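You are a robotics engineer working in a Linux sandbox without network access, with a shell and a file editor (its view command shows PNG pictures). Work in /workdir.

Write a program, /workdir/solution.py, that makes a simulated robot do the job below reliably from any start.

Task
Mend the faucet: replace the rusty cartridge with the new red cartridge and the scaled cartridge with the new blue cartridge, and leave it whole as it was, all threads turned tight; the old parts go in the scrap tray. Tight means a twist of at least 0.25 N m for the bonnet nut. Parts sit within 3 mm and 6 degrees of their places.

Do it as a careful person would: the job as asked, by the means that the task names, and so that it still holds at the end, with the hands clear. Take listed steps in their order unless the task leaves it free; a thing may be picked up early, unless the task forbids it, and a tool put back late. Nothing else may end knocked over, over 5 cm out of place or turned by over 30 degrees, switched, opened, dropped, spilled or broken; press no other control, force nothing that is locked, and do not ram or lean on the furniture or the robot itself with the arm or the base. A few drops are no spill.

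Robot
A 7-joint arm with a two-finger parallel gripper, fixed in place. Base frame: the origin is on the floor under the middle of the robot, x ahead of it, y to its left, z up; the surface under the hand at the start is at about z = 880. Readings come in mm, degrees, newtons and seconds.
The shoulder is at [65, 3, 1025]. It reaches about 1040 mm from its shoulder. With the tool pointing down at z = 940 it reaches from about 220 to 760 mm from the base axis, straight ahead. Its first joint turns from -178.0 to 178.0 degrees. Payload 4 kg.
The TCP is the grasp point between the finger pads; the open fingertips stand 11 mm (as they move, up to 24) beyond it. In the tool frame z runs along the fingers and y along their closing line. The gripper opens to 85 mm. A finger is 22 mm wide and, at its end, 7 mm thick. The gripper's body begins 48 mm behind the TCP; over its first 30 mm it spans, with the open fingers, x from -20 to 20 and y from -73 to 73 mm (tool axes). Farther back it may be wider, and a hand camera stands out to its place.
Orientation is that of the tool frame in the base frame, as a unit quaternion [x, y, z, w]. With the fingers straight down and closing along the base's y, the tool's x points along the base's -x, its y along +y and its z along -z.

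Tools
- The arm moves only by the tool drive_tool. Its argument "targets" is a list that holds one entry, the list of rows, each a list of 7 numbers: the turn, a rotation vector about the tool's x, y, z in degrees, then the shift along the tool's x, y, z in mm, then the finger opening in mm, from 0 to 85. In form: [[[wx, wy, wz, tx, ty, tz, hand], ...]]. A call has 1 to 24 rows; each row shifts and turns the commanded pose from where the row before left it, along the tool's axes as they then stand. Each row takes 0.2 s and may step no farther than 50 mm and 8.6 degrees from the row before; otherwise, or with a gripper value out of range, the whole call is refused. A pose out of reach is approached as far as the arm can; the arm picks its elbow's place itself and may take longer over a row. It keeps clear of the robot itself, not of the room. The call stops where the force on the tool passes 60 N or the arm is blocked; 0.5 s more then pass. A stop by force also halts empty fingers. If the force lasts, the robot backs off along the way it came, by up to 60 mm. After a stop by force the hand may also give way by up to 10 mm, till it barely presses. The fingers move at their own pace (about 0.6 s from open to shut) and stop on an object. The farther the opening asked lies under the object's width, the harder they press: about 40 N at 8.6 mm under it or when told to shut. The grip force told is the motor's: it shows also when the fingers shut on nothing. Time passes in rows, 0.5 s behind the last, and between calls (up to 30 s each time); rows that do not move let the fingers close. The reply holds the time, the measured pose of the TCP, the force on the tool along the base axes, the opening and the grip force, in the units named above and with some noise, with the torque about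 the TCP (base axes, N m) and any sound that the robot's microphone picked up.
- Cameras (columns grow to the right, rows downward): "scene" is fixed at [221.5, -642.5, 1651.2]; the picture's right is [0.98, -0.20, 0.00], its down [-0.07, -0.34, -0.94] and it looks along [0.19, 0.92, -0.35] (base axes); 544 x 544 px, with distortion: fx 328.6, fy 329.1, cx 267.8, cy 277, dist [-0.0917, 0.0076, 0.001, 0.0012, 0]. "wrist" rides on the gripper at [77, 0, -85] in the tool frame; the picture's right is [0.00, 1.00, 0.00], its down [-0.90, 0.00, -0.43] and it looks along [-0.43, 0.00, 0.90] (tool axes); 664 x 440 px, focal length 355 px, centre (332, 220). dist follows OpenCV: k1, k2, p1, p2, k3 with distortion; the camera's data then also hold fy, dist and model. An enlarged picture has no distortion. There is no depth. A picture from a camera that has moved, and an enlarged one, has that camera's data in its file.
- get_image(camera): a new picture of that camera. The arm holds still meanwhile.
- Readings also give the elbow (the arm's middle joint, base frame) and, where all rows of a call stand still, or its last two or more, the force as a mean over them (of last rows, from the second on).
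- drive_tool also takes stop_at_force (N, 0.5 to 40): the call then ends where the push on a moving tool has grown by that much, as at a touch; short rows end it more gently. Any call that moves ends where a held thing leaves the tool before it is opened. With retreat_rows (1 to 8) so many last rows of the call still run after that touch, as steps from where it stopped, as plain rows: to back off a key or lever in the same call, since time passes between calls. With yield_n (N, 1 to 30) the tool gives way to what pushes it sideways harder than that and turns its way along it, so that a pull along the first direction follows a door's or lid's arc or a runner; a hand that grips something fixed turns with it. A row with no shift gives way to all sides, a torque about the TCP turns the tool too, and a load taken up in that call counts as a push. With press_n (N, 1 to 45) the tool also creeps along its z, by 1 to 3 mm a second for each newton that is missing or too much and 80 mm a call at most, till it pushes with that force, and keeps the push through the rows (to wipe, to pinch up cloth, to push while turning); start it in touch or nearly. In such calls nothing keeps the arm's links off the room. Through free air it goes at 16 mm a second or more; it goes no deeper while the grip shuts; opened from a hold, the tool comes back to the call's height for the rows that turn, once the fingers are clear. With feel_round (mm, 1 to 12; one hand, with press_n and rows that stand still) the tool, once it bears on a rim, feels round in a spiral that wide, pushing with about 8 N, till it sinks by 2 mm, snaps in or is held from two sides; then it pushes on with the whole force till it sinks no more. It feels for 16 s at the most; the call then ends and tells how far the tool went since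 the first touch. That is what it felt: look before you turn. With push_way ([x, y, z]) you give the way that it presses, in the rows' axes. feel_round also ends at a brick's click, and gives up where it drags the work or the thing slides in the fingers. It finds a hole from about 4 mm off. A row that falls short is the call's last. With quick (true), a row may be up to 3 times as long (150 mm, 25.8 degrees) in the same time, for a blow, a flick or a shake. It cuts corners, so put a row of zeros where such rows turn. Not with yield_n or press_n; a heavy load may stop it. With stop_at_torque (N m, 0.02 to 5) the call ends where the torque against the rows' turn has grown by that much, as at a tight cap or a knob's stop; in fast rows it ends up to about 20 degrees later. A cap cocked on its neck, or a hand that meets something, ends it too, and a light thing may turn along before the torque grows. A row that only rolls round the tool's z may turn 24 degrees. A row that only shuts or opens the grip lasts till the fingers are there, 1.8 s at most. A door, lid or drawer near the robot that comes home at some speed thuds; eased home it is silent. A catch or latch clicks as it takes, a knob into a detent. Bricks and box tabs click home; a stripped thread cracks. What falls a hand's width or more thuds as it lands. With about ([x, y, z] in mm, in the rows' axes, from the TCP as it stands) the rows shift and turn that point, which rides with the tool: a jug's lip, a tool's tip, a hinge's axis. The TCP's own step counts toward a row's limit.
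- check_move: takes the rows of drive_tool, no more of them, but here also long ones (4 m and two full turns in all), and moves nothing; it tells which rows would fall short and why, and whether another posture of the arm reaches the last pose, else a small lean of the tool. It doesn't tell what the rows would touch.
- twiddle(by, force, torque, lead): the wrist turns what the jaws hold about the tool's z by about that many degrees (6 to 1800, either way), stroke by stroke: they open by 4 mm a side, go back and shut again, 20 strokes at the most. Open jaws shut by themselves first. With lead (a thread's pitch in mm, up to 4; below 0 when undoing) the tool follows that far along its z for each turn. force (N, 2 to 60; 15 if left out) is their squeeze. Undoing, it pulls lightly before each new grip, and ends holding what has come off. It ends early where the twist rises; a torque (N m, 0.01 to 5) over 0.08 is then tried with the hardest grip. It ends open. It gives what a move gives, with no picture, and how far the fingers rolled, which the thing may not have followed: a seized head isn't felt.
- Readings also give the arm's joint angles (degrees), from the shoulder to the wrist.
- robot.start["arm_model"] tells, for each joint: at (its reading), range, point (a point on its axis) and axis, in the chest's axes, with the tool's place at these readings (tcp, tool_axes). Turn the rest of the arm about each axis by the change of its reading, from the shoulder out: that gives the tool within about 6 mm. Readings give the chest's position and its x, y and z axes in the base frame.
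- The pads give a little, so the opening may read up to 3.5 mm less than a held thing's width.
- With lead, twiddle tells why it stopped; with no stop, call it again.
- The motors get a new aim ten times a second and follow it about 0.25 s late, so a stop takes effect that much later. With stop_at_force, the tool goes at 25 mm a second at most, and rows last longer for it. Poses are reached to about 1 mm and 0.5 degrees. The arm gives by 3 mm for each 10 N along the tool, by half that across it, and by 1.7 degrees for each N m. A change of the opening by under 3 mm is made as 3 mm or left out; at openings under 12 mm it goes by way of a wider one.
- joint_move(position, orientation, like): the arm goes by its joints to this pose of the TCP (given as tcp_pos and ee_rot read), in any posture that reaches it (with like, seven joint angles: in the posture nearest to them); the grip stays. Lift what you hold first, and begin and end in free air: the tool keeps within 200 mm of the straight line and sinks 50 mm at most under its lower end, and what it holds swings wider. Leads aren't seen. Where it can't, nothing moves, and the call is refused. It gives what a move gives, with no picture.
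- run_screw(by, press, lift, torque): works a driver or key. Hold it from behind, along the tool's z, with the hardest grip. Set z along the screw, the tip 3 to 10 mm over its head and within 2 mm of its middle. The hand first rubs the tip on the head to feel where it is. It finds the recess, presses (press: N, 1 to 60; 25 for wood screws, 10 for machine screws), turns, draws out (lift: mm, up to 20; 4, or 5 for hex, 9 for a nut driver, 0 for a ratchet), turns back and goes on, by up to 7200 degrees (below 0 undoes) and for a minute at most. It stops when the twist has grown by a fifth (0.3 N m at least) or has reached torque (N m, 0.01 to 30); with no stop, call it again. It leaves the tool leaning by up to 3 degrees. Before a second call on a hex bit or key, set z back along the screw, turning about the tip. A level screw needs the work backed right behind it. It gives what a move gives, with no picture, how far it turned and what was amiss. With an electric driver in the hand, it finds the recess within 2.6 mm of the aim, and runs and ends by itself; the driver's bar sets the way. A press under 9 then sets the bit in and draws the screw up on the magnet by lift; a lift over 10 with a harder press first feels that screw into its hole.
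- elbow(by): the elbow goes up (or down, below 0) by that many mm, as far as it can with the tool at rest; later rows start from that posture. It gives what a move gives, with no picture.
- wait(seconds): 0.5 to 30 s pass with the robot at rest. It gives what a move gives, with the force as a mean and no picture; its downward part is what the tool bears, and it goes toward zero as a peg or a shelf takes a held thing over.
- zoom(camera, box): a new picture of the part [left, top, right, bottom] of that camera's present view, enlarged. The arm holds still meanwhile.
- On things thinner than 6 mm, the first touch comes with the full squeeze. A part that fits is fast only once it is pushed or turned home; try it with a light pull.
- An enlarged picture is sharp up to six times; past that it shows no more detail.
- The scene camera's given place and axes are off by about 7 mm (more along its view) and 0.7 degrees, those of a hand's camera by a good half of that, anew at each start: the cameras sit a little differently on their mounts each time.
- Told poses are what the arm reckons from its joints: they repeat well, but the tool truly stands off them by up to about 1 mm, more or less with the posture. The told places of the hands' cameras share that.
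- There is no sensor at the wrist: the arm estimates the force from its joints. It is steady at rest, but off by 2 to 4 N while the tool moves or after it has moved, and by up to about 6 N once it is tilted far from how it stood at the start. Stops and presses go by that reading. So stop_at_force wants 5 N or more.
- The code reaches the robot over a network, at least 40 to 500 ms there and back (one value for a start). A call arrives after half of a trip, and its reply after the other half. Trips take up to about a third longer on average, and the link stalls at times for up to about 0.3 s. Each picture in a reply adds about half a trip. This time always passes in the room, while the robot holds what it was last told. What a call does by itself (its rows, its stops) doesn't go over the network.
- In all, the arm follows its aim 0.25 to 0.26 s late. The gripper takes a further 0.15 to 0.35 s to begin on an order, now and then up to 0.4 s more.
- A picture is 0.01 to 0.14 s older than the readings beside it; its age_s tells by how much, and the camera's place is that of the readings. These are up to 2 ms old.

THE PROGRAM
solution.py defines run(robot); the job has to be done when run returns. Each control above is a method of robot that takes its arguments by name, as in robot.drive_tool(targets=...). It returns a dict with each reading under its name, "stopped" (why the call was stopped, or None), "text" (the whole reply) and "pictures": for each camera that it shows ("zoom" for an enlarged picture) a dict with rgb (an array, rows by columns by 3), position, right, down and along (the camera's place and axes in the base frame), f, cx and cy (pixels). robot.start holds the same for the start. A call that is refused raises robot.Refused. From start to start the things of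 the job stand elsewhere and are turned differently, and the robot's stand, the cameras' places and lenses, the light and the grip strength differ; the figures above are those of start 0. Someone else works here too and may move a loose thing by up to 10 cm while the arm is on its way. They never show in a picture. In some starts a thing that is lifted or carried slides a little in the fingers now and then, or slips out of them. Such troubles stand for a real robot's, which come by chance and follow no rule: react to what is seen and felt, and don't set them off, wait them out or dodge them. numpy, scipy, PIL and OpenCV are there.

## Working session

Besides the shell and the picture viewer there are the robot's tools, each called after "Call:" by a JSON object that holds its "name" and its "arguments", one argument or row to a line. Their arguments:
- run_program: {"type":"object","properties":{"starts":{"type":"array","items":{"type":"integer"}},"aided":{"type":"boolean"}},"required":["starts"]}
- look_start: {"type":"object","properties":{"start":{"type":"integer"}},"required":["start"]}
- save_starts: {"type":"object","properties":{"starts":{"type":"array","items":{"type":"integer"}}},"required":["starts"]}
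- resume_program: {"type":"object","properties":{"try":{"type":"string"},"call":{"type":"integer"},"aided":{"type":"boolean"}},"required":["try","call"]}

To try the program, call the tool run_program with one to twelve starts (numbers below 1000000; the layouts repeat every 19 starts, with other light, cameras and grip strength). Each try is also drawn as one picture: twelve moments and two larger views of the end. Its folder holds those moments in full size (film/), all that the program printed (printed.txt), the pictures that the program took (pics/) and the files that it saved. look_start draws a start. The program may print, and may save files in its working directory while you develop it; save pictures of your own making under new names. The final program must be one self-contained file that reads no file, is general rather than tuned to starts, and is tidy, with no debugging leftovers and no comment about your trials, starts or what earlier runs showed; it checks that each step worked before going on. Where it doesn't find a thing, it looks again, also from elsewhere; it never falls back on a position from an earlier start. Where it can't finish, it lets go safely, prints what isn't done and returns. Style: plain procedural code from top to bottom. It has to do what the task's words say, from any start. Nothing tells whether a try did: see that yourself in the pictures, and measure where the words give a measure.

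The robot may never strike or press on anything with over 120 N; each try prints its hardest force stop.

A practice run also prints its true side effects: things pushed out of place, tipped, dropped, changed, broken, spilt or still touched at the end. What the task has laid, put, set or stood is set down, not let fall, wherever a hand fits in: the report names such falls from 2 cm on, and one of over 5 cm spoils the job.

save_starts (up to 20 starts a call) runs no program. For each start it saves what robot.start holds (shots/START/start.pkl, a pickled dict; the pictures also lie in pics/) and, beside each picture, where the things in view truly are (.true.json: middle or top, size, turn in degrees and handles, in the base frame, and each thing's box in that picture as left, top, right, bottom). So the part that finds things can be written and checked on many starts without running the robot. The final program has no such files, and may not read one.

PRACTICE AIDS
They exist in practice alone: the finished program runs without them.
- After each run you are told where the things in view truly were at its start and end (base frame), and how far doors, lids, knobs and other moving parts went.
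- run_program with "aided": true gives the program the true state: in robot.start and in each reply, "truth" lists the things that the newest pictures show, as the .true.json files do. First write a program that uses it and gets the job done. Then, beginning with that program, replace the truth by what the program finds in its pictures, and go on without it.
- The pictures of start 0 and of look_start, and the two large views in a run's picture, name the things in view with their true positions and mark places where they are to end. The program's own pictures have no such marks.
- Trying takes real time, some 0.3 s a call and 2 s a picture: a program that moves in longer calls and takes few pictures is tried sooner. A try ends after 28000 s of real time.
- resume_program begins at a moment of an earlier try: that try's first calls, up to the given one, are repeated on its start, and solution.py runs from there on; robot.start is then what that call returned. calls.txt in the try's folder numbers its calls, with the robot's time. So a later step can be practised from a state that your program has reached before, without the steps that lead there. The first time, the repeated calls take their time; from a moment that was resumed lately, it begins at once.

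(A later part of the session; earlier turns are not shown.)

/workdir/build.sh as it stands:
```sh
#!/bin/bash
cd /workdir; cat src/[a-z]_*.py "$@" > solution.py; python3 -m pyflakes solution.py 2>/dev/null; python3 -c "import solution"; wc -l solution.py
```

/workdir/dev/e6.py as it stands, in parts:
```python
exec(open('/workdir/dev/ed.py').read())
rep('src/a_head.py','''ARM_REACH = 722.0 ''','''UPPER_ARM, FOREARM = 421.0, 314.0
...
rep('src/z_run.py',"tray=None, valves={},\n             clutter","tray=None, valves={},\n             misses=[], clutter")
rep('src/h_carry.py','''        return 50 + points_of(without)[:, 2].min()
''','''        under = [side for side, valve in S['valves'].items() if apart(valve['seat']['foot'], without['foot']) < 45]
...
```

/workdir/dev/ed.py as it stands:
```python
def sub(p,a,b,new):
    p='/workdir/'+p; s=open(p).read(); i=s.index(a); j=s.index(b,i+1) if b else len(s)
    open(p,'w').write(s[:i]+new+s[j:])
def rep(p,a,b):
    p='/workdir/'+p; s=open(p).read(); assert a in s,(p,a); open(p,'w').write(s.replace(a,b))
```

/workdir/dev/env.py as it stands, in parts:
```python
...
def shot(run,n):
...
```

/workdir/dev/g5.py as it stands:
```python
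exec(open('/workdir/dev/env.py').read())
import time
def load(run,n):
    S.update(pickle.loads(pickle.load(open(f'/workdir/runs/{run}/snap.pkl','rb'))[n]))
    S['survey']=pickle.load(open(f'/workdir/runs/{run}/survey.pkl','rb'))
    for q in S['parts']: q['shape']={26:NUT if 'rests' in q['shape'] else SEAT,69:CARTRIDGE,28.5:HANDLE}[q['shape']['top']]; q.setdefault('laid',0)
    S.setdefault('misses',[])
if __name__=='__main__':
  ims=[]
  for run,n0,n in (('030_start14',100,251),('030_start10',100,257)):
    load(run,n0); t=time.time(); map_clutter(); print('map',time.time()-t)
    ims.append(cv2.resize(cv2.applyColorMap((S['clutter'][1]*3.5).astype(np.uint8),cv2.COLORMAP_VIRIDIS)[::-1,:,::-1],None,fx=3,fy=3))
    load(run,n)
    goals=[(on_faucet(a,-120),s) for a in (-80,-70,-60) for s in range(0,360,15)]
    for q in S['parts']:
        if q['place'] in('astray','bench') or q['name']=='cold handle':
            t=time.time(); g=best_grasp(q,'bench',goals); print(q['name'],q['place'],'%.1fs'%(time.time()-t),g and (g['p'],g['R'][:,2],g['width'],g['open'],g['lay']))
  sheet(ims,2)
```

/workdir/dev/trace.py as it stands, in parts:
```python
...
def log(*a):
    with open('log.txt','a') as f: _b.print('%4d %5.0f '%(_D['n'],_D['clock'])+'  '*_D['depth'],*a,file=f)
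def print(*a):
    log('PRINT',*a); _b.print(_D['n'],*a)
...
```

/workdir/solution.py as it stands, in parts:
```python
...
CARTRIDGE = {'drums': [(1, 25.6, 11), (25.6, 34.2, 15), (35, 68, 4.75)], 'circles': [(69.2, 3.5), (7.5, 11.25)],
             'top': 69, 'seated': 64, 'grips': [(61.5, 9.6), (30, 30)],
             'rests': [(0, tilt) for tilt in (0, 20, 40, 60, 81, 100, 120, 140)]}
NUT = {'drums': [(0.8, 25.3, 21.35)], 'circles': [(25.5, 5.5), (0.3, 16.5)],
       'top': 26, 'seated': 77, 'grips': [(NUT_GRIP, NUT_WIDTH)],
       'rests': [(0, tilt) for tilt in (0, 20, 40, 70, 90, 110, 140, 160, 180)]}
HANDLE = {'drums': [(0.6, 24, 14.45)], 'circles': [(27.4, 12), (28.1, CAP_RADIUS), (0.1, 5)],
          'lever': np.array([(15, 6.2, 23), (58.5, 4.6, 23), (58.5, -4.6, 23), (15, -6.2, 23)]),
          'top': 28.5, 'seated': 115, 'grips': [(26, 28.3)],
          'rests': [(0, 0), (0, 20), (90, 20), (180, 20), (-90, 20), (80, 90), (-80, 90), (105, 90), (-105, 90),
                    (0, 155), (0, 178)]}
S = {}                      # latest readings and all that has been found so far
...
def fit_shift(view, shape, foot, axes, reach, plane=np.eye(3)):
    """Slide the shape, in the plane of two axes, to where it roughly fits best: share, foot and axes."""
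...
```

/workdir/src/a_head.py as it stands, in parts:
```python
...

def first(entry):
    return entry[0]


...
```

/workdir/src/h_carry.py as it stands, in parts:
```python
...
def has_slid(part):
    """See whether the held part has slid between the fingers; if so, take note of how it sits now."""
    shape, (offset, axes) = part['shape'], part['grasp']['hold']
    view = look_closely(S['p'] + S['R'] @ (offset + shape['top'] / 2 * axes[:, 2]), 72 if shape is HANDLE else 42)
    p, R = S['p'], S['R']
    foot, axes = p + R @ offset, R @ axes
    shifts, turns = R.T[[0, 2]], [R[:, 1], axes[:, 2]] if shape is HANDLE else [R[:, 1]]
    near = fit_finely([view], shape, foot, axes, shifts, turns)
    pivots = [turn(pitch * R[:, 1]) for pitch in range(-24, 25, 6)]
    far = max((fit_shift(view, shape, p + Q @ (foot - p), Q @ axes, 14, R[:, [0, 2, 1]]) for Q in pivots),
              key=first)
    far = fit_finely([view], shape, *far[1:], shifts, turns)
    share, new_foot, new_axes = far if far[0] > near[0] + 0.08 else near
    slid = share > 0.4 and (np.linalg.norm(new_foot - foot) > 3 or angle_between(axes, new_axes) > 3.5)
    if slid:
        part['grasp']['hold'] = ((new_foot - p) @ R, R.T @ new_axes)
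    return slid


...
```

```bash
cd /workdir && cat src/e_fit.py
```

```text
# ---------------------------------------------------------------- fitting outlines

def edge_field(view, blur):
    """Thin edges as doubled-angle vectors, blurred so that a clear edge reads 1 along its line."""
    if 'edges' not in view:
        light = light_and_slope(view)[0]
        dx, dy = cv2.Sobel(light, -1, 1, 0) / 8, cv2.Sobel(light, -1, 0, 1) / 8
        field = np.dstack([(dx * dx - dy * dy).mean(-1), (2 * dx * dy).mean(-1)])
        size = np.linalg.norm(field, axis=-1) + 1e-9
        half = np.arctan2(field[..., 1], field[..., 0]) / 2
        across = np.dstack([np.cos(half), np.sin(half)])
        pixels = np.dstack(np.meshgrid(np.arange(size.shape[1]), np.arange(size.shape[0])))
        crest = (size >= sample(size, pixels + across)) & (size > sample(size, pixels - across))
        weight = crest * size / (size + 0.06 ** 2) * np.abs(across).max(-1) ** -1
        view['edges'] = {0: (field * (weight / size)[..., None]).astype(np.float32)}
    blur = round(blur * 2) / 2
    if blur not in view['edges']:
        view['edges'][blur] = cv2.GaussianBlur(view['edges'][0], (0, 0), blur) * np.float32(2.5 * blur)
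    return view['edges'][blur]


def lever_edges(shape):
    """Points and tangents along the rim of the shape's lever, if it has one."""
    points, tangents = [np.zeros((0, 3))], [np.zeros((0, 3))]
    corners = shape.get('lever', ())
    for start, end in zip(corners, corners[1:]):
        points.append(np.linspace(start, end, int(np.linalg.norm(end - start) / 1.5) + 2))
        tangents.append(np.tile(unit(end - start), (len(points[-1]), 1)))
    return np.vstack(points), np.vstack(tangents)


def outline(shape, eye):
    """Points and tangents of the shape's edges that show from the eye, all in the shape's axes."""
    points, tangents = ([edges] for edges in lever_edges(shape))
    circles = list(shape['circles'])
    off_axis = max(np.hypot(eye[0], eye[1]), 1.0)
    for low, high, radius in shape['drums']:
        circles += [(low, radius), (high, radius)]
        graze = np.degrees(np.arccos(min(radius / off_axis, 1.0)))
        heights = np.arange(low + 1, high, 2.0 * np.linalg.norm(eye) / off_axis)
        for side in (-graze, graze) if graze > 30 else ():
            points.append(radius * heading(bearing(eye) + side) + heights[:, None] * UP)
            tangents.append(np.tile(UP, (len(heights), 1)))
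    for height, radius in circles:
        ring = heading(np.linspace(0, 360, int(radius * 2.5) + 12, endpoint=False))
        if shape is HANDLE and height == shape['drums'][-1][1]:         # its shoulder is rounded
            ring = ring[ring @ unit(eye * [1, 1, 0]) < 0.25 + (eye[2] > 0.97 * np.linalg.norm(eye))]
        points.append(radius * ring + height * UP)
        tangents.append(np.cross(UP, ring))
    points, tangents = np.vstack(points), np.vstack(tangents)
    sight = (eye - points) / np.linalg.norm(eye - points, axis=1, keepdims=True)
    rays = points[:, None] + np.arange(0.8, 75, 1.2)[:, None] * sight[:, None]
    out = np.hypot(rays[..., 0], rays[..., 1])
    shows = np.ones(len(points), bool)
    for low, high, radius in shape['drums']:
        shows &= ~((out < radius - 0.25) & (rays[..., 2] > low + 0.1) & (rays[..., 2] < high - 0.1)).any(1)
    return points[shows], tangents[shows]


def in_sight(view, points):
    """Which points lie in the picture and not behind the hand's own fingers."""
    p, R, width = view['hand']
    eye, local = (view['p'] - p) @ R, (points - p) @ R
    rays = local[:, None] + np.linspace(0, 0.9, 60)[:, None] * (eye - local)[:, None]
    x, y, z = np.abs(rays[..., 0]), np.abs(rays[..., 1]) - width / 2, rays[..., 2] - fingertip(width)
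    pad = (x < 12) & (y > -0.5) & (y < 15) & (z < 1)
    link = (x < 20) & (y > 2) & (y < 45) & (z < -36)
    return in_picture(view, project(view, points), 4) & ~(pad | link).any(1)


def seen_outline(view, shape, foot, axes):
    """The outline in the base frame, as far as it is in sight."""
    points, tangents = outline(shape, (view['p'] - foot) @ axes)
    points, tangents = foot + points @ axes.T, tangents @ axes.T
    shows = in_sight(view, points)
    return points[shows], tangents[shows]


def agreement(view, points, tangents, slack):
    """Share of an outline that lies on edges of its own direction, within about `slack` mm."""
    pixels = project(view, points)
    along = project(view, points + 0.5 * tangents) - pixels
    x, y = along[..., 0], along[..., 1]
    wanted = np.stack([y * y - x * x, -2 * x * y], -1) / (x * x + y * y + 1e-9)[..., None]
    depth = (points.reshape(-1, 3).mean(0) - view['p']) @ view['R'][:, 2]
    field = edge_field(view, np.clip(slack * view['f'][0] / max(depth, 50), 1, 12))
    return np.clip((sample(field, pixels) * wanted).sum(-1), -0.5, 1).mean(-1)


def fit_shift(view, shape, foot, axes, reach, plane=np.eye(3)):
    """Slide the shape, in the plane of two axes, to where it roughly fits best: share, foot and axes."""
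    points, tangents = seen_outline(view, shape, foot, axes)
    if len(points) < 30:
        return 0.0, foot, axes
    pitch = max(0.75, reach / 16)
    shifts = level_grid(np.zeros(3), reach, pitch).reshape(-1, 3) @ plane.T
    shares = agreement(view, points + shifts[:, None], tangents, 0.7 * pitch)
    return float(shares.max()), foot + shifts[shares.argmax()], axes


def fit_finely(views, shape, foot, axes, shifts, turns=(), slacks=(0.6, 0.3)):
    """Refine a pose along some directions and about some axes: share, foot and axes."""
    share, count = 0.0, len(shifts)
    shifts, turns = np.reshape(shifts, (-1, 3)), np.reshape(turns, (-1, 3))
    for slack in slacks:
        outlines = [(view, *seen_outline(view, shape, foot, axes)) for view in views]
        outlines = [entry for entry in outlines if len(entry[1]) >= 30]
        if not outlines:
            return 0.0, foot, axes
        middle = outlines[0][1].mean(0)

        def misfit(x):
            Q, moved = turn(2 * x[count:] @ turns), middle + x[:count] @ shifts
            return -np.mean([agreement(view, moved + (points - middle) @ Q.T, tangents @ Q.T, slack)
                             for view, points, tangents in outlines])

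        simplex = slack * np.eye(count + len(turns) + 1, count + len(turns), -1)
        best = minimize(misfit, simplex[0], method='Nelder-Mead',
                        options={'initial_simplex': simplex, 'xatol': 0.03, 'fatol': 1e-3})
        Q = turn(2 * best.x[count:] @ turns)
        share, foot, axes = -best.fun, middle + best.x[:count] @ shifts + Q @ (foot - middle), Q @ axes
    return share, foot, axes


def fit_lever(view, foot, axes, reach):
    """The handle's axes, spun by up to `reach` to where its lever shows."""
    points, tangents = lever_edges(HANDLE)
    spun = np.array([axes @ turn(angle * UP) for angle in np.arange(-reach, reach + 0.5, 1.0)]).transpose(0, 2, 1)
    return spun[agreement(view, foot + points @ spun, tangents @ spun, 0.6).argmax()].T


def fit_nearby(view, shape, foot, axes, reach):
    """Fit a part that is within reach of where it is thought to be, on the same level: share, foot and axes."""
    level = np.eye(3)[:2]
    if shape is HANDLE and axes[2, 2] > 0.999:
        hub = {key: shape[key] for key in ('drums', 'circles')}
        foot = fit_shift(view, hub, foot, axes, reach)[1]
        return fit_finely([view], shape, foot, fit_lever(view, foot, axes, 180), level, [UP])
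    return fit_finely([view], shape, *fit_shift(view, shape, foot, axes, reach)[1:], level)


def fit_anyhow(views, shape, spot, levels):
    """Fit a part near the spot in any of its rest poses, its lowest point at one of the levels: share, foot and axes."""
    shifts = np.vstack([level_grid(level * UP, 24, 2.4).reshape(-1, 3) for level in levels])
    fits = []
    for spin, tilt in shape['rests']:
        rough = []
        for yaw in range(0, 360, 10) if tilt % 180 or shape is HANDLE else [0]:
            axes = Rotation.from_euler('zyz', [spin, tilt, yaw], degrees=True).as_matrix()
            points = part_points(shape, np.zeros(3), axes)
            foot = at_height(spot - axes[:, 2] * min(shape['top'] / 2, 25), -points[:, 2].min())
            shares = np.zeros(len(shifts))
            for view in views:
                points, tangents = seen_outline(view, shape, foot + shifts.mean(0), axes)
                if len(points) >= 30:
                    shares += agreement(view, points[::3] + (shifts - shifts.mean(0))[:, None], tangents[::3], 1.5)
            rough.append((shares.max(), foot + shifts[shares.argmax()], axes))
        fits += sorted(rough, key=lambda fit: -fit[0])[:3]
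    fits = [fit_finely(views, shape, foot, axes, np.eye(3), axes.T[:3 if shape is HANDLE else 2], (1.2, 0.6, 0.3))
            for _, foot, axes in sorted(fits, key=lambda fit: -fit[0])[:14]]
    return max(fits, key=first)
```

View /workdir/v/z.png

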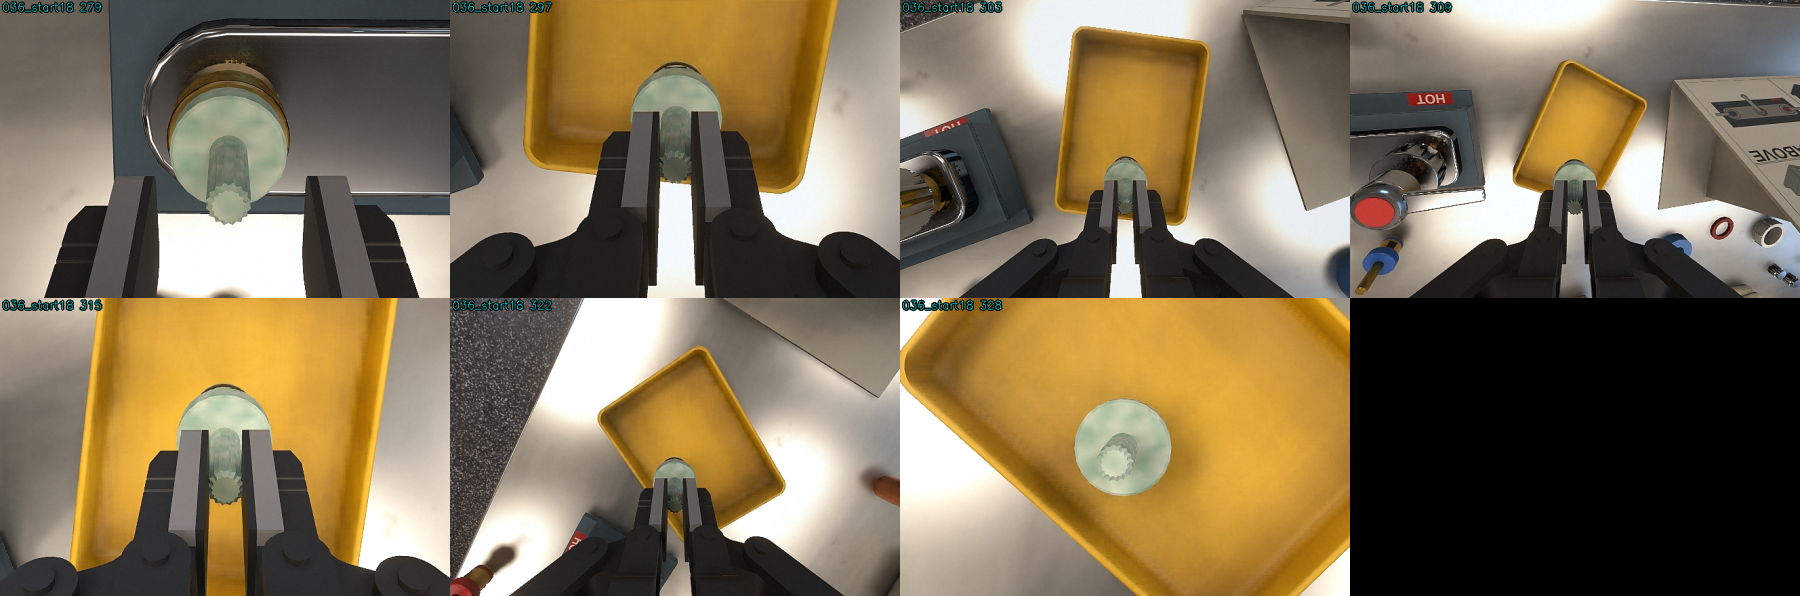

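```bash
cd /workdir && sed -i 's/key=first/key=by_first/; s/^def first(entry)/def by_first(entry)/' src/*.py && cat > /tmp/e.py <<'E'
exec(open('/workdir/dev/ed.py').read())
rep('src/h_carry.py',"""    far = max((fit_shift(view, shape, p + Q @ (foot - p), Q @ axes, 14, R[:, [0, 2, 1]]) for Q in pivots),
              key=by_first)
""","""    far = max((fit_shift(view, shape, p + Q @ (foot - p) + sag * R[:, 2], Q @ axes, 14, R[:, [0, 2, 1]])
               for Q in pivots for sag in (0, 16)), key=by_first)
""")
E
python3 /tmp/e.py; ./build.sh dev/trace.py; cat > dev/h2.py <<'E'
__name__='x'
exec(open('/workdir/dev/g5.py').read())
import glob
# replay every in-hand picture
import solution as sol
for run in sorted(glob.glob('/workdir/runs/03[4-6]_*')):
    run=run.split('/')[-1]
    M=pickle.load(open(f'/workdir/runs/{run}/meta.pkl','rb'))
    L=[l for l in open(f'/workdir/runs/{run}/log.txt') if 'has_slid' in l]
    for l in L:
        n=int(l.split()[0])
        if n not in M or not M[n]['held']: continue
        v,m=shot(run,n); part=dict(m['held']); part['shape']={26:NUT,69:CARTRIDGE,28.5:HANDLE}[part['shape']['top']]
        load(run,n-1); part=S['held']
        S['p'],S['R']=v['hand'][:2]
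        globals()['look_closely']=lambda *a: v
        has_slid.__globals__['look_closely']=lambda *a: v
        r=has_slid(part); old=l.split('-> ')[1]
        oh=np.array(old.split('[')[1].split(']')[0].split(),float)
        if str(r)!=old.split()[0] or np.linalg.norm(oh-part['grasp']['hold'][0])>1.5: print(run,n,part['name'],r,part['grasp']['hold'][0].round(1),'| old',old.strip()[:170])
print('done')
E
cat dev/env.py | head -30; time python3 dev/h2.py
```

```text
1823 solution.py
import sys,glob,pickle,json; sys.path.insert(0,'/workdir/dev')
from PIL import Image
import data
exec(''.join(open(f).read() for f in sorted(glob.glob('/workdir/src/[a-y]_*.py'))))
np.set_printoptions(precision=2,suppress=True,linewidth=200)
M0=np.array([-0.22+0.08,-0.17-0.08,-0.69,0.48,-0.83,-0.58])
S.update(mount=M0,bench=880.0,held=None,tray=None,grip=85,width=85,p=np.zeros(3),R=np.eye(3))
def sheet(ims,cols,out='/workdir/v/z.png',maxw=2000):
    h=max(i.shape[0] for i in ims); w=max(i.shape[1] for i in ims)
    W=np.zeros((h*((len(ims)+cols-1)//cols),w*cols,3),np.uint8)
    for k,i in enumerate(ims): W[h*(k//cols):h*(k//cols)+i.shape[0],w*(k%cols):w*(k%cols)+i.shape[1]]=i if i.ndim==3 else i[...,None]
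    if W.shape[1]>maxw: W=cv2.resize(W,(maxw,W.shape[0]*maxw//W.shape[1]),interpolation=cv2.INTER_AREA)
    Image.fromarray(W).save(out)
def draw(v,shape,foot,axes,im=None,col=(0,255,0),k=1):
    im=cv2.resize(v['rgb'],None,fx=k,fy=k,interpolation=cv2.INTER_CUBIC) if im is None else im
    pts,_=seen_outline(v,shape,foot,axes)
    for u in project(v,pts): cv2.circle(im,(int((u[0]+.5)*k*16-8),int((u[1]+.5)*k*16-8)),20,col,-1,cv2.LINE_AA,4)
    return im
def label(im,t): cv2.putText(im,t,(3,16),0,0.55,(0,0,0),3); cv2.putText(im,t,(3,16),0,0.55,(0,255,255),1); return im
import os
if os.path.exists('/workdir/v/z.png'): os.remove('/workdir/v/z.png')
def shot(run,n):
    "picture n of a traced run, with its state"
    M=pickle.load(open(f'/workdir/runs/{run}/meta.pkl','rb')); m=M[n]
    S.update(eye=m['eye'],eye_axes=m['eye_axes'],eye_offset=m['eye_offset'],mount=m['mount'],bench=m['bench'],p=m['p'],R=m['R'],width=m['width'],parts=m['parts'])
    f=sorted(glob.glob(f'/workdir/runs/{run}/pics/*.png'),key=lambda f:int(os.path.basename(f).split('_')[0]))[-len(M):][list(M).index(n)]
    for q in m['parts']+([m['held']] if m['held'] else []):
        q['shape']={26:NUT if 'rests' in q['shape'] or 'grip' in q['shape'] else SEAT,69:CARTRIDGE,28.5:HANDLE}[q['shape']['top']]
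    v=view_of(data.pic(f)) if 'scene' in f else wrist_view(data.pic(f)); m['p'],m['R']=S['p'],S['R']
    return v,m
036_start18 297 scaled cartridge True [-17.8  -0.   82. ] | old True hold [-17.23   0.    67.12] pitch 21.5 | p [715.42 285.11 986.2 ] ax69.8/12.0 T[716.0, 285.0, 935.0] yaw161.0 tilt1 z[900.0, 970.0]
done
real	1m16.783s
user	1m14.029s
sys	0m4.494s
```

Call:
{"name": "run_program", "arguments": {
  "starts": [11,18,20,21,22,23,24,25,26,27,29,33],
  "aided": true
}}

```text
start 11: the program ran to its end; ended at 1350 s after 857 calls; force stops 0; side effects: none; picture: runs/037_start11/film.png
truly, at the start (base frame, mm): red cartridge middle [389.0, 55.0, 915.0], turned -128.0 degrees; blue cartridge middle [406.0, 111.0, 915.0], turned 20.0 degrees; bonnet nut middle [570.0, -181.0, 970.0], turned 135.0 degrees; hot lever handle middle [586.0, -197.0, 1009.0], turned 135.0 degrees; bonnet nut middle [427.0, -38.0, 970.0], turned 135.0 degrees; cold lever handle middle [411.0, -22.0, 1009.0], turned 135.0 degrees; faucet scrap top [687.0, -270.0, 884.0], turned 139.0 degrees; faucet stand middle [509.0, -98.0, 985.0], turned 135.0 degrees; copper pipe piece middle [267.0, -267.0, 887.0], turned 49.0 degrees; copper pipe piece middle [203.0, -232.0, 887.0], turned 38.0 degrees
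truly, at the end (base frame, mm): bonnet nut middle [570.0, -181.0, 970.0], turned 145.0 degrees; hot lever handle middle [586.0, -196.0, 1009.0], turned 136.0 degrees; bonnet nut middle [426.0, -38.0, 970.0], turned 127.0 degrees; cold lever handle middle [411.0, -22.0, 1010.0], turned 134.0 degrees; rusty cartridge middle [649.0, -284.0, 919.0], turned 119.0 degrees; scaled cartridge middle [698.0, -231.0, 919.0], turned 120.0 degrees; faucet scrap top [687.0, -270.0, 884.0], turned 139.0 degrees; scrap tray middle [687.0, -270.0, 895.0], turned 139.0 degrees; faucet stand middle [509.0, -99.0, 985.0], turned 135.0 degrees; copper coupling middle [581.0, -474.0, 896.0], turned -20.0 degrees; drain drawer middle [587.0, -196.0, 761.0], slid to 0.0 (shut 0.0, open 344.0); faucet leaflet middle [868.0, -507.0, 1013.0], turned 130.0 degrees; thread tape spool middle [643.0, -556.0, 888.0], turned 18.0 degrees; tool battery middle [368.0, -403.0, 910.0], turned -62.0 degrees; tool battery middle [439.0, -509.0, 910.0], turned -36.0 degrees; thirty amp fuse middle [530.0, -589.0, 887.0], turned -13.0 degrees
truly, parts that move: drain drawer slides from 0 (shut) to 344 (open) mm: 0 at the start, 0 to 0 on the way, 0 at the end; tape drawer slides from 0 (shut) to 344 (open) mm: 0 at the start, 0 to 0 on the way, 0 at the end
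295 Trying again: the hot bonnet nut has moved.
298 Trying again: the hot bonnet nut has moved.
856 Both cartridges are replaced, the faucet is whole again and the old parts are in the scrap tray.

start 18: the program ran to its end; ended at 1267 s after 797 calls; force stops 0; side effects: none; picture: runs/037_start18/film.png
truly, at the start (base frame, mm): red cartridge middle [497.0, 446.0, 915.0], turned -26.0 degrees; blue cartridge middle [506.0, 204.0, 915.0], turned -36.0 degrees; bonnet nut middle [582.0, 325.0, 970.0], turned -180.0 degrees; hot lever handle middle [603.0, 325.0, 1009.0], turned -180.0 degrees; bonnet nut middle [378.0, 325.0, 970.0], turned -180.0 degrees; cold lever handle middle [357.0, 325.0, 1009.0], turned -180.0 degrees; faucet scrap top [733.0, 319.0, 884.0], turned 153.0 degrees
truly, at the end (base frame, mm): bonnet nut middle [582.0, 325.0, 970.0], turned -178.0 degrees; hot lever handle middle [603.0, 325.0, 1009.0], turned -179.0 degrees; bonnet nut middle [378.0, 325.0, 970.0], turned 173.0 degrees; cold lever handle middle [357.0, 325.0, 1009.0], turned -179.0 degrees; rusty cartridge middle [699.0, 292.0, 919.0], turned 180.0 degrees; scaled cartridge middle [748.0, 309.0, 919.0], turned 140.0 degrees; faucet scrap top [733.0, 319.0, 884.0], turned 153.0 degrees; scrap tray middle [733.0, 319.0, 895.0], turned 153.0 degrees; copper coupling middle [796.0, 125.0, 896.0], turned 25.0 degrees; faucet stand middle [480.0, 340.0, 985.0], turned -180.0 degrees; thread tape spool middle [897.0, 111.0, 888.0], turned 63.0 degrees; drain drawer middle [604.0, 326.0, 761.0], slid to 0.0 (shut 0.0, open 344.0); tool battery middle [720.0, 0.0, 910.0], turned 9.0 degrees; tool battery middle [595.0, 25.0, 910.0], turned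 -17.0 degrees; thirty amp fuse middle [841.0, 8.0, 887.0], turned 32.0 degrees; trap washer middle [993.0, 129.0, 882.0], turned -60.0 degrees
truly, parts that move: drain drawer slides from 0 (shut) to 344 (open) mm: 0 at the start, 0 to 0 on the way, 0 at the end; tape drawer slides from 0 (shut) to 344 (open) mm: 0 at the start, 0 to 0 on the way, 0 at the end
796 Both cartridges are replaced, the faucet is whole again and the old parts are in the scrap tray.

start 20: the program ran to its end; ended at 1135 s after 784 calls; force stops 0; side effects: none; picture: runs/037_start20/film.png
truly, at the start (base frame, mm): red cartridge middle [114.0, -248.0, 915.0], turned 133.0 degrees; blue cartridge middle [177.0, -234.0, 915.0], turned -41.0 degrees; bonnet nut middle [175.0, -532.0, 970.0], turned 90.0 degrees; hot lever handle middle [175.0, -553.0, 1009.0], turned 90.0 degrees; bonnet nut middle [175.0, -328.0, 970.0], turned 90.0 degrees; cold lever handle middle [175.0, -307.0, 1009.0], turned 90.0 degrees; scaled cartridge middle [175.0, -328.0, 979.0], turned 90.0 degrees; faucet scrap top [101.0, -642.0, 884.0], turned 89.0 degrees; copper pipe piece middle [-100.0, -377.0, 887.0], turned 4.0 degrees; copper pipe piece middle [-120.0, -308.0, 887.0], turned -7.0 degrees; tool battery middle [-125.0, -545.0, 910.0], turned -107.0 degrees; faucet stand middle [190.0, -430.0, 985.0], turned 90.0 degrees; tool battery middle [-150.0, -670.0, 910.0], turned -81.0 degrees; scrap tray middle [101.0, -642.0, 895.0], turned 89.0 degrees
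truly, at the end (base frame, mm): bonnet nut middle [175.0, -532.0, 970.0], turned 89.0 degrees; hot lever handle middle [175.0, -553.0, 1009.0], turned 90.0 degrees; bonnet nut middle [175.0, -328.0, 970.0], turned 85.0 degrees; cold lever handle middle [175.0, -307.0, 1010.0], turned 90.0 degrees; rusty cartridge middle [66.0, -624.0, 919.0], turned 79.0 degrees; scaled cartridge middle [138.0, -642.0, 919.0], turned 40.0 degrees; faucet scrap top [101.0, -642.0, 884.0], turned 89.0 degrees; scrap tray middle [101.0, -642.0, 895.0], turned 89.0 degrees; copper coupling middle [-25.0, -746.0, 896.0], turned -65.0 degrees; faucet stand middle [190.0, -430.0, 985.0], turned 90.0 degrees; drain drawer middle [176.0, -554.0, 761.0], slid to 0.0 (shut 0.0, open 344.0); thread tape spool middle [-39.0, -847.0, 888.0], turned -27.0 degrees; tool battery middle [-125.0, -545.0, 910.0], turned -107.0 degrees; tool battery middle [-150.0, -670.0, 910.0], turned -81.0 degrees; thirty amp fuse middle [-142.0, -791.0, 887.0], turned -58.0 degrees; faucet leaflet middle [177.0, -992.0, 1013.0], turned 89.0 degrees
truly, parts that move: drain drawer slides from 0 (shut) to 344 (open) mm: 0 at the start, 0 to 0 on the way, 0 at the end; tape drawer slides from 0 (shut) to 344 (open) mm: 0 at the start, 0 to 0 on the way, 0 at the end
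783 Both cartridges are replaced, the faucet is whole again and the old parts are in the scrap tray.

start 21: the program ran to its end; ended at 1200 s after 830 calls; force stops 0; side effects: none; picture: runs/037_start21/film.png
truly, at the start (base frame, mm): red cartridge middle [385.0, 50.0, 915.0], turned -107.0 degrees; blue cartridge middle [270.0, -52.0, 915.0], turned -120.0 degrees; bonnet nut middle [570.0, -181.0, 970.0], turned 135.0 degrees; hot lever handle middle [586.0, -197.0, 1009.0], turned 135.0 degrees; bonnet nut middle [427.0, -38.0, 970.0], turned 135.0 degrees; cold lever handle middle [411.0, -22.0, 1009.0], turned 135.0 degrees; scaled cartridge middle [427.0, -38.0, 979.0], turned 135.0 degrees; faucet scrap top [665.0, -317.0, 884.0], turned 149.0 degrees; tool battery middle [368.0, -403.0, 910.0], turned -62.0 degrees; copper pipe piece middle [267.0, -267.0, 887.0], turned 49.0 degrees; faucet stand middle [509.0, -98.0, 985.0], turned 135.0 degrees; copper pipe piece middle [203.0, -232.0, 887.0], turned 38.0 degrees; tool battery middle [439.0, -509.0, 910.0], turned -36.0 degrees; copper coupling middle [581.0, -474.0, 896.0], turned -20.0 degrees; scrap tray middle [665.0, -317.0, 895.0], turned 149.0 degrees
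truly, at the end (base frame, mm): bonnet nut middle [570.0, -181.0, 970.0], turned 149.0 degrees; hot lever handle middle [586.0, -197.0, 1009.0], turned 135.0 degrees; bonnet nut middle [427.0, -37.0, 970.0], turned 149.0 degrees; cold lever handle middle [411.0, -22.0, 1009.0], turned 135.0 degrees; rusty cartridge middle [633.0, -339.0, 919.0], turned 119.0 degrees; scaled cartridge middle [669.0, -278.0, 919.0], turned 100.0 degrees; faucet scrap top [666.0, -317.0, 884.0], turned 149.0 degrees; scrap tray middle [666.0, -317.0, 895.0], turned 149.0 degrees; copper coupling middle [581.0, -474.0, 896.0], turned -20.0 degrees; faucet stand middle [509.0, -98.0, 985.0], turned 135.0 degrees; thread tape spool middle [643.0, -556.0, 888.0], turned 18.0 degrees; tool battery middle [368.0, -403.0, 910.0], turned -62.0 degrees; tool battery middle [439.0, -509.0, 910.0], turned -36.0 degrees; faucet leaflet middle [906.0, -520.0, 1013.0], turned 137.0 degrees; thirty amp fuse middle [530.0, -589.0, 887.0], turned -13.0 degrees; trap washer middle [723.0, -610.0, 882.0], turned -105.0 degrees
truly, parts that move: drain drawer slides from 0 (shut) to 344 (open) mm: 0 at the start, 0 to 0 on the way, 0 at the end
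829 Both cartridges are replaced, the faucet is whole again and the old parts are in the scrap tray.

start 22: the program ran to its end; ended at 1221 s after 836 calls; force stops 0; side effects: none; picture: runs/037_start22/film.png
truly, at the start (base frame, mm): red cartridge middle [261.0, 75.0, 915.0], turned -14.0 degrees; blue cartridge middle [241.0, 140.0, 915.0], turned -11.0 degrees; bonnet nut middle [582.0, 25.0, 970.0], turned -180.0 degrees; hot lever handle middle [603.0, 25.0, 1009.0], turned 180.0 degrees; bonnet nut middle [378.0, 25.0, 970.0], turned -180.0 degrees; cold lever handle middle [357.0, 25.0, 1009.0], turned 180.0 degrees; faucet scrap top [718.0, -30.0, 884.0], turned 155.0 degrees; faucet stand middle [480.0, 40.0, 985.0], turned 180.0 degrees
truly, at the end (base frame, mm): red cartridge middle [581.0, 25.0, 979.0], turned 0.0 degrees; bonnet nut middle [582.0, 25.0, 970.0], turned -161.0 degrees; hot lever handle middle [603.0, 24.0, 1009.0], turned 179.0 degrees; bonnet nut middle [379.0, 25.0, 970.0], turned -170.0 degrees; cold lever handle middle [357.0, 25.0, 1009.0], turned 179.0 degrees; rusty cartridge middle [690.0, -56.0, 919.0], turned 179.0 degrees; scaled cartridge middle [718.0, 9.0, 919.0], turned -160.0 degrees; faucet scrap top [718.0, -30.0, 884.0], turned 155.0 degrees; scrap tray middle [718.0, -30.0, 895.0], turned 155.0 degrees; copper coupling middle [796.0, -175.0, 896.0], turned 25.0 degrees; faucet stand middle [480.0, 40.0, 985.0], turned 180.0 degrees; thread tape spool middle [897.0, -189.0, 888.0], turned 63.0 degrees; tool battery middle [595.0, -275.0, 910.0], turned -17.0 degrees; tool battery middle [720.0, -300.0, 910.0], turned 9.0 degrees; thirty amp fuse middle [841.0, -292.0, 887.0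], turned 32.0 degrees; faucet leaflet middle [1062.0, 35.0, 1013.0], turned -176.0 degrees
truly, parts that move: drain drawer slides from 0 (shut) to 344 (open) mm: 0 at the start, 0 to 0 on the way, 0 at the end; tape drawer slides from 0 (shut) to 344 (open) mm: 0 at the start, 0 to 0 on the way, 0 at the end
267 Trying again: the hot bonnet nut has moved.
270 Trying again: the hot bonnet nut has moved.
835 Both cartridges are replaced, the faucet is whole again and the old parts are in the scrap tray.

start 23: the program ran to its end; ended at 1243 s after 818 calls; force stops 0; side effects: none; picture: runs/037_start23/film.png
truly, at the start (base frame, mm): red cartridge middle [334.0, -57.0, 915.0], turned -166.0 degrees; blue cartridge middle [256.0, -167.0, 915.0], turned -114.0 degrees; bonnet nut middle [535.0, -287.0, 970.0], turned 135.0 degrees; hot lever handle middle [550.0, -303.0, 1009.0], turned 135.0 degrees; bonnet nut middle [391.0, -144.0, 970.0], turned 135.0 degrees; cold lever handle middle [376.0, -128.0, 1009.0], turned 135.0 degrees; rusty cartridge middle [535.0, -287.0, 979.0], turned 135.0 degrees; faucet scrap top [662.0, -354.0, 884.0], turned 117.0 degrees; copper pipe piece middle [168.0, -338.0, 887.0], turned 38.0 degrees; copper pipe piece middle [231.0, -373.0, 887.0], turned 49.0 degrees; tool battery middle [333.0, -509.0, 910.0], turned -62.0 degrees; faucet stand middle [474.0, -205.0, 985.0], turned 135.0 degrees; tool battery middle [403.0, -615.0, 910.0], turned -36.0 degrees
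truly, at the end (base frame, mm): red cartridge middle [535.0, -287.0, 979.0], turned 134.0 degrees; bonnet nut middle [535.0, -287.0, 970.0], turned 140.0 degrees; hot lever handle middle [550.0, -303.0, 1009.0], turned 135.0 degrees; bonnet nut middle [392.0, -143.0, 970.0], turned 140.0 degrees; cold lever handle middle [376.0, -128.0, 1009.0], turned 136.0 degrees; rusty cartridge middle [623.0, -355.0, 919.0], turned 141.0 degrees; scaled cartridge middle [683.0, -323.0, 919.0], turned 121.0 degrees; faucet scrap top [662.0, -354.0, 884.0], turned 117.0 degrees; scrap tray middle [662.0, -354.0, 895.0], turned 117.0 degrees; faucet stand middle [474.0, -204.0, 985.0], turned 135.0 degrees; drain drawer middle [552.0, -303.0, 761.0], slid to 0.0 (shut 0.0, open 344.0); copper coupling middle [546.0, -580.0, 896.0], turned -20.0 degrees; thread tape spool middle [607.0, -662.0, 888.0], turned 18.0 degrees; tool battery middle [333.0, -509.0, 910.0], turned -62.0 degrees; faucet leaflet middle [899.0, -628.0, 1013.0], turned 130.0 degrees; tool battery middle [403.0, -615.0, 910.0], turned -36.0 degrees
truly, parts that move: drain drawer slides from 0 (shut) to 344 (open) mm: 0 at the start, 0 to 0 on the way, 0 at the end; tape drawer slides from 0 (shut) to 344 (open) mm: 0 at the start, 0 to 0 on the way, 0 at the end
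817 Both cartridges are replaced, the faucet is whole again and the old parts are in the scrap tray.

start 24: the program ran to its end; ended at 1920 s after 1192 calls; force stops 0; side effects: none; picture: runs/037_start24/film.png
truly, at the start (base frame, mm): red cartridge middle [657.0, 308.0, 915.0], turned -166.0 degrees; blue cartridge middle [263.0, 155.0, 915.0], turned 108.0 degrees; bonnet nut middle [582.0, 225.0, 970.0], turned -180.0 degrees; hot lever handle middle [603.0, 225.0, 1009.0], turned -180.0 degrees; bonnet nut middle [378.0, 225.0, 970.0], turned -180.0 degrees; cold lever handle middle [357.0, 225.0, 1009.0], turned -180.0 degrees; faucet scrap top [725.0, 156.0, 884.0], turned -179.0 degrees; copper pipe piece middle [427.0, -50.0, 887.0], turned 94.0 degrees; copper pipe piece middle [358.0, -70.0, 887.0], turned 83.0 degrees; tool battery middle [595.0, -75.0, 910.0], turned -17.0 degrees; tool battery middle [720.0, -100.0, 910.0], turned 9.0 degrees; faucet stand middle [480.0, 240.0, 985.0], turned -180.0 degrees
truly, at the end (base frame, mm): blue cartridge middle [378.0, 225.0, 979.0], turned -176.0 degrees; bonnet nut middle [581.0, 225.0, 970.0], turned -173.0 degrees; hot lever handle middle [603.0, 225.0, 1009.0], turned 180.0 degrees; bonnet nut middle [378.0, 225.0, 970.0], turned -164.0 degrees; cold lever handle middle [598.0, 72.0, 894.0], turned 155.0 degrees; rusty cartridge middle [705.0, 122.0, 919.0], turned 155.0 degrees; scaled cartridge middle [707.0, 193.0, 919.0], turned -160.0 degrees; faucet scrap top [725.0, 156.0, 884.0], turned -179.0 degrees; tool battery middle [595.0, -75.0, 910.0], turned -17.0 degrees; scrap tray middle [725.0, 156.0, 895.0], turned -179.0 degrees; faucet stand middle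 [480.0, 241.0, 985.0], turned 180.0 degrees; tool battery middle [720.0, -100.0, 910.0], turned 9.0 degrees; copper coupling middle [796.0, 25.0, 896.0], turned 25.0 degrees; copper pipe piece middle [427.0, -50.0, 887.0], turned 94.0 degrees; copper pipe piece middle [358.0, -70.0, 887.0], turned 83.0 degrees; thirty amp fuse middle [841.0, -92.0, 887.0], turned 32.0 degrees
truly, parts that move: drain drawer slides from 0 (shut) to 344 (open) mm: 0 at the start, 0 to 0 on the way, 0 at the end; tape drawer slides from 0 (shut) to 344 (open) mm: 0 at the start, 0 to 0 on the way, 0 at the end
765 Trying again: the cold handle slipped out of the fingers.
1191 Not finished: the cold handle could not be brought to its place.
1191 The cold handle is not in its place.

start 25: the program ran to its end; ended at 1416 s after 841 calls; force stops 0; side effects: none; picture: runs/037_start25/film.png
truly, at the start (base frame, mm): red cartridge middle [241.0, -84.0, 915.0], turned 93.0 degrees; blue cartridge middle [299.0, -7.0, 915.0], turned 173.0 degrees; bonnet nut middle [535.0, -217.0, 970.0], turned 135.0 degrees; hot lever handle middle [550.0, -232.0, 1009.0], turned 135.0 degrees; bonnet nut middle [391.0, -73.0, 970.0], turned 135.0 degrees; cold lever handle middle [376.0, -58.0, 1009.0], turned 135.0 degrees; rusty cartridge middle [535.0, -217.0, 979.0], turned 135.0 degrees; scaled cartridge middle [391.0, -73.0, 979.0], turned 135.0 degrees; faucet scrap top [590.0, -373.0, 884.0], turned 148.0 degrees; copper pipe piece middle [231.0, -302.0, 887.0], turned 49.0 degrees; copper pipe piece middle [168.0, -267.0, 887.0], turned 38.0 degrees; tool battery middle [333.0, -438.0, 910.0], turned -62.0 degrees; faucet stand middle [474.0, -134.0,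 985.0], turned 135.0 degrees; tool battery middle [403.0, -544.0, 910.0], turned -36.0 degrees; scrap tray middle [590.0, -373.0, 895.0], turned 148.0 degrees; copper coupling middle [546.0, -509.0, 896.0], turned -20.0 degrees
truly, at the end (base frame, mm): bonnet nut middle [535.0, -217.0, 970.0], turned 152.0 degrees; hot lever handle middle [550.0, -232.0, 1009.0], turned 134.0 degrees; bonnet nut middle [391.0, -73.0, 970.0], turned 145.0 degrees; cold lever handle middle [376.0, -58.0, 1009.0], turned 135.0 degrees; rusty cartridge middle [596.0, -332.0, 919.0], turned 119.0 degrees; scaled cartridge middle [557.0, -392.0, 919.0], turned 99.0 degrees; faucet scrap top [591.0, -373.0, 884.0], turned 148.0 degrees; scrap tray middle [591.0, -373.0, 895.0], turned 148.0 degrees; copper coupling middle [546.0, -509.0, 896.0], turned -20.0 degrees; tool battery middle [403.0, -544.0, 910.0], turned -36.0 degrees; tool battery middle [333.0, -438.0, 910.0], turned -62.0 degrees; thread tape spool middle [607.0, -591.0, 888.0], turned 18.0 degrees; faucet stand middle [474.0, -134.0, 985.0], turned 135.0 degrees; thirty amp fuse middle [495.0, -625.0, 887.0], turned -13.0 degrees; trap washer middle [688.0, -646.0, 882.0], turned -105.0 degrees; twenty amp fuse middle [512.0, -699.0, 887.0], turned -61.0 degrees
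truly, parts that move: drain drawer slides from 0 (shut) to 344 (open) mm: 0 at the start, 0 to 0 on the way, 0 at the end
764 Trying again: the cold handle has slid in the fingers.
840 Both cartridges are replaced, the faucet is whole again and the old parts are in the scrap tray.

start 26: the program ran to its end; ended at 1516 s after 774 calls; force stops 0; side effects: none; picture: runs/037_start26/film.png
truly, at the start (base frame, mm): red cartridge middle [244.0, 300.0, 915.0], turned -147.0 degrees; blue cartridge middle [371.0, 146.0, 915.0], turned 45.0 degrees; bonnet nut middle [532.0, 275.0, 970.0], turned -180.0 degrees; hot lever handle middle [553.0, 275.0, 1009.0], turned -180.0 degrees; bonnet nut middle [328.0, 275.0, 970.0], turned -180.0 degrees; cold lever handle middle [307.0, 275.0, 1009.0], turned -180.0 degrees; faucet scrap top [647.0, 190.0, 884.0], turned -176.0 degrees; tool battery middle [545.0, -25.0, 910.0], turned -17.0 degrees; copper pipe piece middle [377.0, 0.0, 887.0], turned 94.0 degrees; copper pipe piece middle [308.0, -20.0, 887.0], turned 83.0 degrees; tool battery middle [670.0, -50.0, 910.0], turned 9.0 degrees; copper coupling middle [746.0, 75.0, 896.0], turned 25.0 degrees; faucet stand middle [430.0, 290.0, 985.0], turned -180.0 degrees; scrap tray middle [647.0, 190.0, 895.0], turned -176.0 degrees; thirty amp fuse middle [791.0, -42.0, 887.0], turned 32.0 degrees
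truly, at the end (base frame, mm): blue cartridge middle [409.0, 198.0, 896.0], turned 123.0 degrees; bonnet nut middle [532.0, 275.0, 970.0], turned -148.0 degrees; hot lever handle middle [553.0, 275.0, 1009.0], turned -179.0 degrees; bonnet nut middle [450.0, 155.0, 893.0], turned 169.0 degrees; cold lever handle middle [270.0, 161.0, 894.0], turned 164.0 degrees; rusty cartridge middle [630.0, 154.0, 919.0], turned 160.0 degrees; scaled cartridge middle [626.0, 225.0, 919.0], turned 120.0 degrees; faucet scrap top [647.0, 191.0, 884.0], turned -176.0 degrees; faucet stand middle [430.0, 290.0, 985.0], turned -180.0 degrees; copper pipe piece middle [377.0, 0.0, 887.0], turned 94.0 degrees; scrap tray middle [647.0, 191.0, 895.0], turned -176.0 degrees; tool battery middle [545.0, -25.0, 910.0], turned -17.0 degrees; copper pipe piece middle [308.0, -20.0, 887.0], turned 83.0 degrees; drain drawer middle [554.0, 276.0, 761.0], slid to 0.0 (shut 0.0, open 344.0); tool battery middle [670.0, -50.0, 910.0], turned 9.0 degrees; copper coupling middle [746.0, 75.0, 896.0], turned 25.0 degrees
truly, parts that move: drain drawer slides from 0 (shut) to 344 (open) mm: 0 at the start, 0 to 0 on the way, 0 at the end; tape drawer slides from 0 (shut) to 344 (open) mm: 0 at the start, 0 to 0 on the way, 0 at the end
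635 Trying again: the blue cartridge slipped out of the fingers.
663 Trying again: the hand has no room to take the blue cartridge.
673 Trying again: the hand has no room to take the blue cartridge.
685 Trying again: the hand has no room to take the blue cartridge.
697 Trying again: the hand has no room to take the blue cartridge.
707 Trying again: the hand has no room to take the blue cartridge.
718 Trying again: the hand has no room to take the blue cartridge.
731 Trying again: the hand has no room to take the blue cartridge.
742 Trying again: the hand has no room to take the blue cartridge.
754 Trying again: the hand has no room to take the blue cartridge.
763 Trying again: the hand has no room to take the blue cartridge.
773 Trying again: the hand has no room to take the blue cartridge.
773 Not finished: the blue cartridge could not be brought to its place.
773 The blue cartridge is not in its place.
773 The cold bonnet nut is not in its place.
773 The cold handle is not in its place.

start 27: the program ran to its end; ended at 1240 s after 793 calls; force stops 0; side effects: none; picture: runs/037_start27/film.png
truly, at the start (base frame, mm): red cartridge middle [443.0, 28.0, 915.0], turned -89.0 degrees; blue cartridge middle [378.0, 19.0, 915.0], turned -116.0 degrees; bonnet nut middle [582.0, 125.0, 970.0], turned -180.0 degrees; hot lever handle middle [603.0, 125.0, 1009.0], turned -180.0 degrees; bonnet nut middle [378.0, 125.0, 970.0], turned -180.0 degrees; cold lever handle middle [357.0, 125.0, 1009.0], turned -180.0 degrees; faucet scrap top [726.0, 108.0, 884.0], turned 157.0 degrees; faucet stand middle [480.0, 140.0, 985.0], turned -180.0 degrees
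truly, at the end (base frame, mm): bonnet nut middle [582.0, 125.0, 970.0], turned -144.0 degrees; hot lever handle middle [603.0, 125.0, 1009.0], turned 179.0 degrees; bonnet nut middle [378.0, 124.0, 970.0], turned -142.0 degrees; cold lever handle middle [357.0, 124.0, 1009.0], turned -179.0 degrees; rusty cartridge middle [698.0, 82.0, 919.0], turned 180.0 degrees; scaled cartridge middle [727.0, 149.0, 919.0], turned 160.0 degrees; faucet scrap top [726.0, 108.0, 884.0], turned 157.0 degrees; scrap tray middle [726.0, 108.0, 895.0], turned 157.0 degrees; faucet stand middle [480.0, 140.0, 985.0], turned -180.0 degrees; copper coupling middle [796.0, -75.0, 896.0], turned 25.0 degrees; thread tape spool middle [897.0, -89.0, 888.0], turned 63.0 degrees; tool battery middle [595.0, -175.0, 910.0], turned -17.0 degrees; faucet leaflet middle [1057.0, 149.0, 1013.0], turned -178.0 degrees; tool battery middle [720.0, -200.0, 910.0], turned 9.0 degrees; thirty amp fuse middle [841.0, -192.0, 887.0], turned 32.0 degrees; trap washer middle [993.0, -71.0, 882.0], turned -60.0 degrees
truly, parts that move: drain drawer slides from 0 (shut) to 344 (open) mm: 0 at the start, 0 to 0 on the way, 0 at the end
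792 Both cartridges are replaced, the faucet is whole again and the old parts are in the scrap tray.

start 29: the program ran to its end; ended at 1239 s after 780 calls; force stops 0; side effects: none; picture: runs/037_start29/film.png
truly, at the start (base frame, mm): red cartridge middle [450.0, 42.0, 915.0], turned 140.0 degrees; blue cartridge middle [319.0, -24.0, 915.0], turned 23.0 degrees; bonnet nut middle [535.0, -217.0, 970.0], turned 135.0 degrees; hot lever handle middle [550.0, -232.0, 1009.0], turned 135.0 degrees; bonnet nut middle [391.0, -73.0, 970.0], turned 135.0 degrees; cold lever handle middle [376.0, -58.0, 1009.0], turned 135.0 degrees; rusty cartridge middle [535.0, -217.0, 979.0], turned 135.0 degrees; faucet scrap top [663.0, -306.0, 884.0], turned 114.0 degrees; faucet stand middle [474.0, -134.0, 985.0], turned 135.0 degrees; copper pipe piece middle [231.0, -302.0, 887.0], turned 49.0 degrees; copper pipe piece middle [168.0, -267.0, 887.0], turned 38.0 degrees
truly, at the end (base frame, mm): bonnet nut middle [535.0, -217.0, 970.0], turned 147.0 degrees; hot lever handle middle [550.0, -232.0, 1009.0], turned 135.0 degrees; bonnet nut middle [391.0, -73.0, 970.0], turned 132.0 degrees; cold lever handle middle [376.0, -58.0, 1010.0], turned 135.0 degrees; rusty cartridge middle [623.0, -304.0, 919.0], turned 139.0 degrees; scaled cartridge middle [689.0, -275.0, 919.0], turned 140.0 degrees; faucet scrap top [663.0, -306.0, 884.0], turned 114.0 degrees; scrap tray middle [663.0, -306.0, 895.0], turned 114.0 degrees; faucet stand middle [474.0, -134.0, 985.0], turned 135.0 degrees; copper coupling middle [546.0, -509.0, 896.0], turned -20.0 degrees; drain drawer middle [552.0, -232.0, 761.0], slid to 0.0 (shut 0.0, open 344.0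); faucet leaflet middle [871.0, -550.0, 1013.0], turned 136.0 degrees; thread tape spool middle [607.0, -591.0, 888.0], turned 18.0 degrees; tool battery middle [333.0, -438.0, 910.0], turned -62.0 degrees; tool battery middle [403.0, -544.0, 910.0], turned -36.0 degrees; trap washer middle [688.0, -646.0, 882.0], turned -105.0 degrees
truly, parts that move: drain drawer slides from 0 (shut) to 344 (open) mm: 0 at the start, 0 to 0 on the way, 0 at the end; tape drawer slides from 0 (shut) to 344 (open) mm: 0 at the start, 0 to 0 on the way, 0 at the end
779 Both cartridges are replaced, the faucet is whole again and the old parts are in the scrap tray.

start 33: the program ran to its end; ended at 1247 s after 812 calls; force stops 0; side effects: none; picture: runs/037_start33/film.png
truly, at the start (base frame, mm): red cartridge middle [263.0, 40.0, 915.0], turned -134.0 degrees; blue cartridge middle [184.0, 298.0, 915.0], turned -22.0 degrees; bonnet nut middle [532.0, 175.0, 970.0], turned -180.0 degrees; hot lever handle middle [553.0, 175.0, 1009.0], turned -180.0 degrees; bonnet nut middle [328.0, 175.0, 970.0], turned -180.0 degrees; cold lever handle middle [307.0, 175.0, 1009.0], turned -180.0 degrees; rusty cartridge middle [532.0, 175.0, 979.0], turned -180.0 degrees; faucet scrap top [654.0, 165.0, 884.0], turned 177.0 degrees; faucet stand middle [430.0, 190.0, 985.0], turned -180.0 degrees
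truly, at the end (base frame, mm): bonnet nut middle [532.0, 175.0, 970.0], turned -165.0 degrees; hot lever handle middle [553.0, 175.0, 1009.0], turned 179.0 degrees; bonnet nut middle [328.0, 175.0, 970.0], turned -171.0 degrees; cold lever handle middle [307.0, 174.0, 1010.0], turned -179.0 degrees; rusty cartridge middle [635.0, 128.0, 919.0], turned -176.0 degrees; scaled cartridge middle [637.0, 200.0, 919.0], turned 125.0 degrees; faucet scrap top [654.0, 165.0, 884.0], turned 177.0 degrees; scrap tray middle [654.0, 165.0, 895.0], turned 177.0 degrees; faucet stand middle [430.0, 190.0, 985.0], turned -180.0 degrees; copper coupling middle [746.0, -25.0, 896.0], turned 25.0 degrees; faucet leaflet middle [962.0, 186.0, 1013.0], turned 178.0 degrees; thread tape spool middle [847.0, -39.0, 888.0], turned 63.0 degrees; tool battery middle [545.0, -125.0, 910.0], turned -17.0 degrees; tool battery middle [670.0, -150.0, 910.0], turned 9.0 degrees; trap washer middle [943.0, -21.0, 882.0], turned -60.0 degrees; thirty amp fuse middle [791.0, -142.0, 887.0], turned 32.0 degrees
truly, parts that move: drain drawer slides from 0 (shut) to 344 (open) mm: 0 at the start, 0 to 0 on the way, 0 at the end; tape drawer slides from 0 (shut) to 344 (open) mm: 0 at the start, 0 to 0 on the way, 0 at the end
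811 Both cartridges are replaced, the faucet is whole again and the old parts are in the scrap tray.
```

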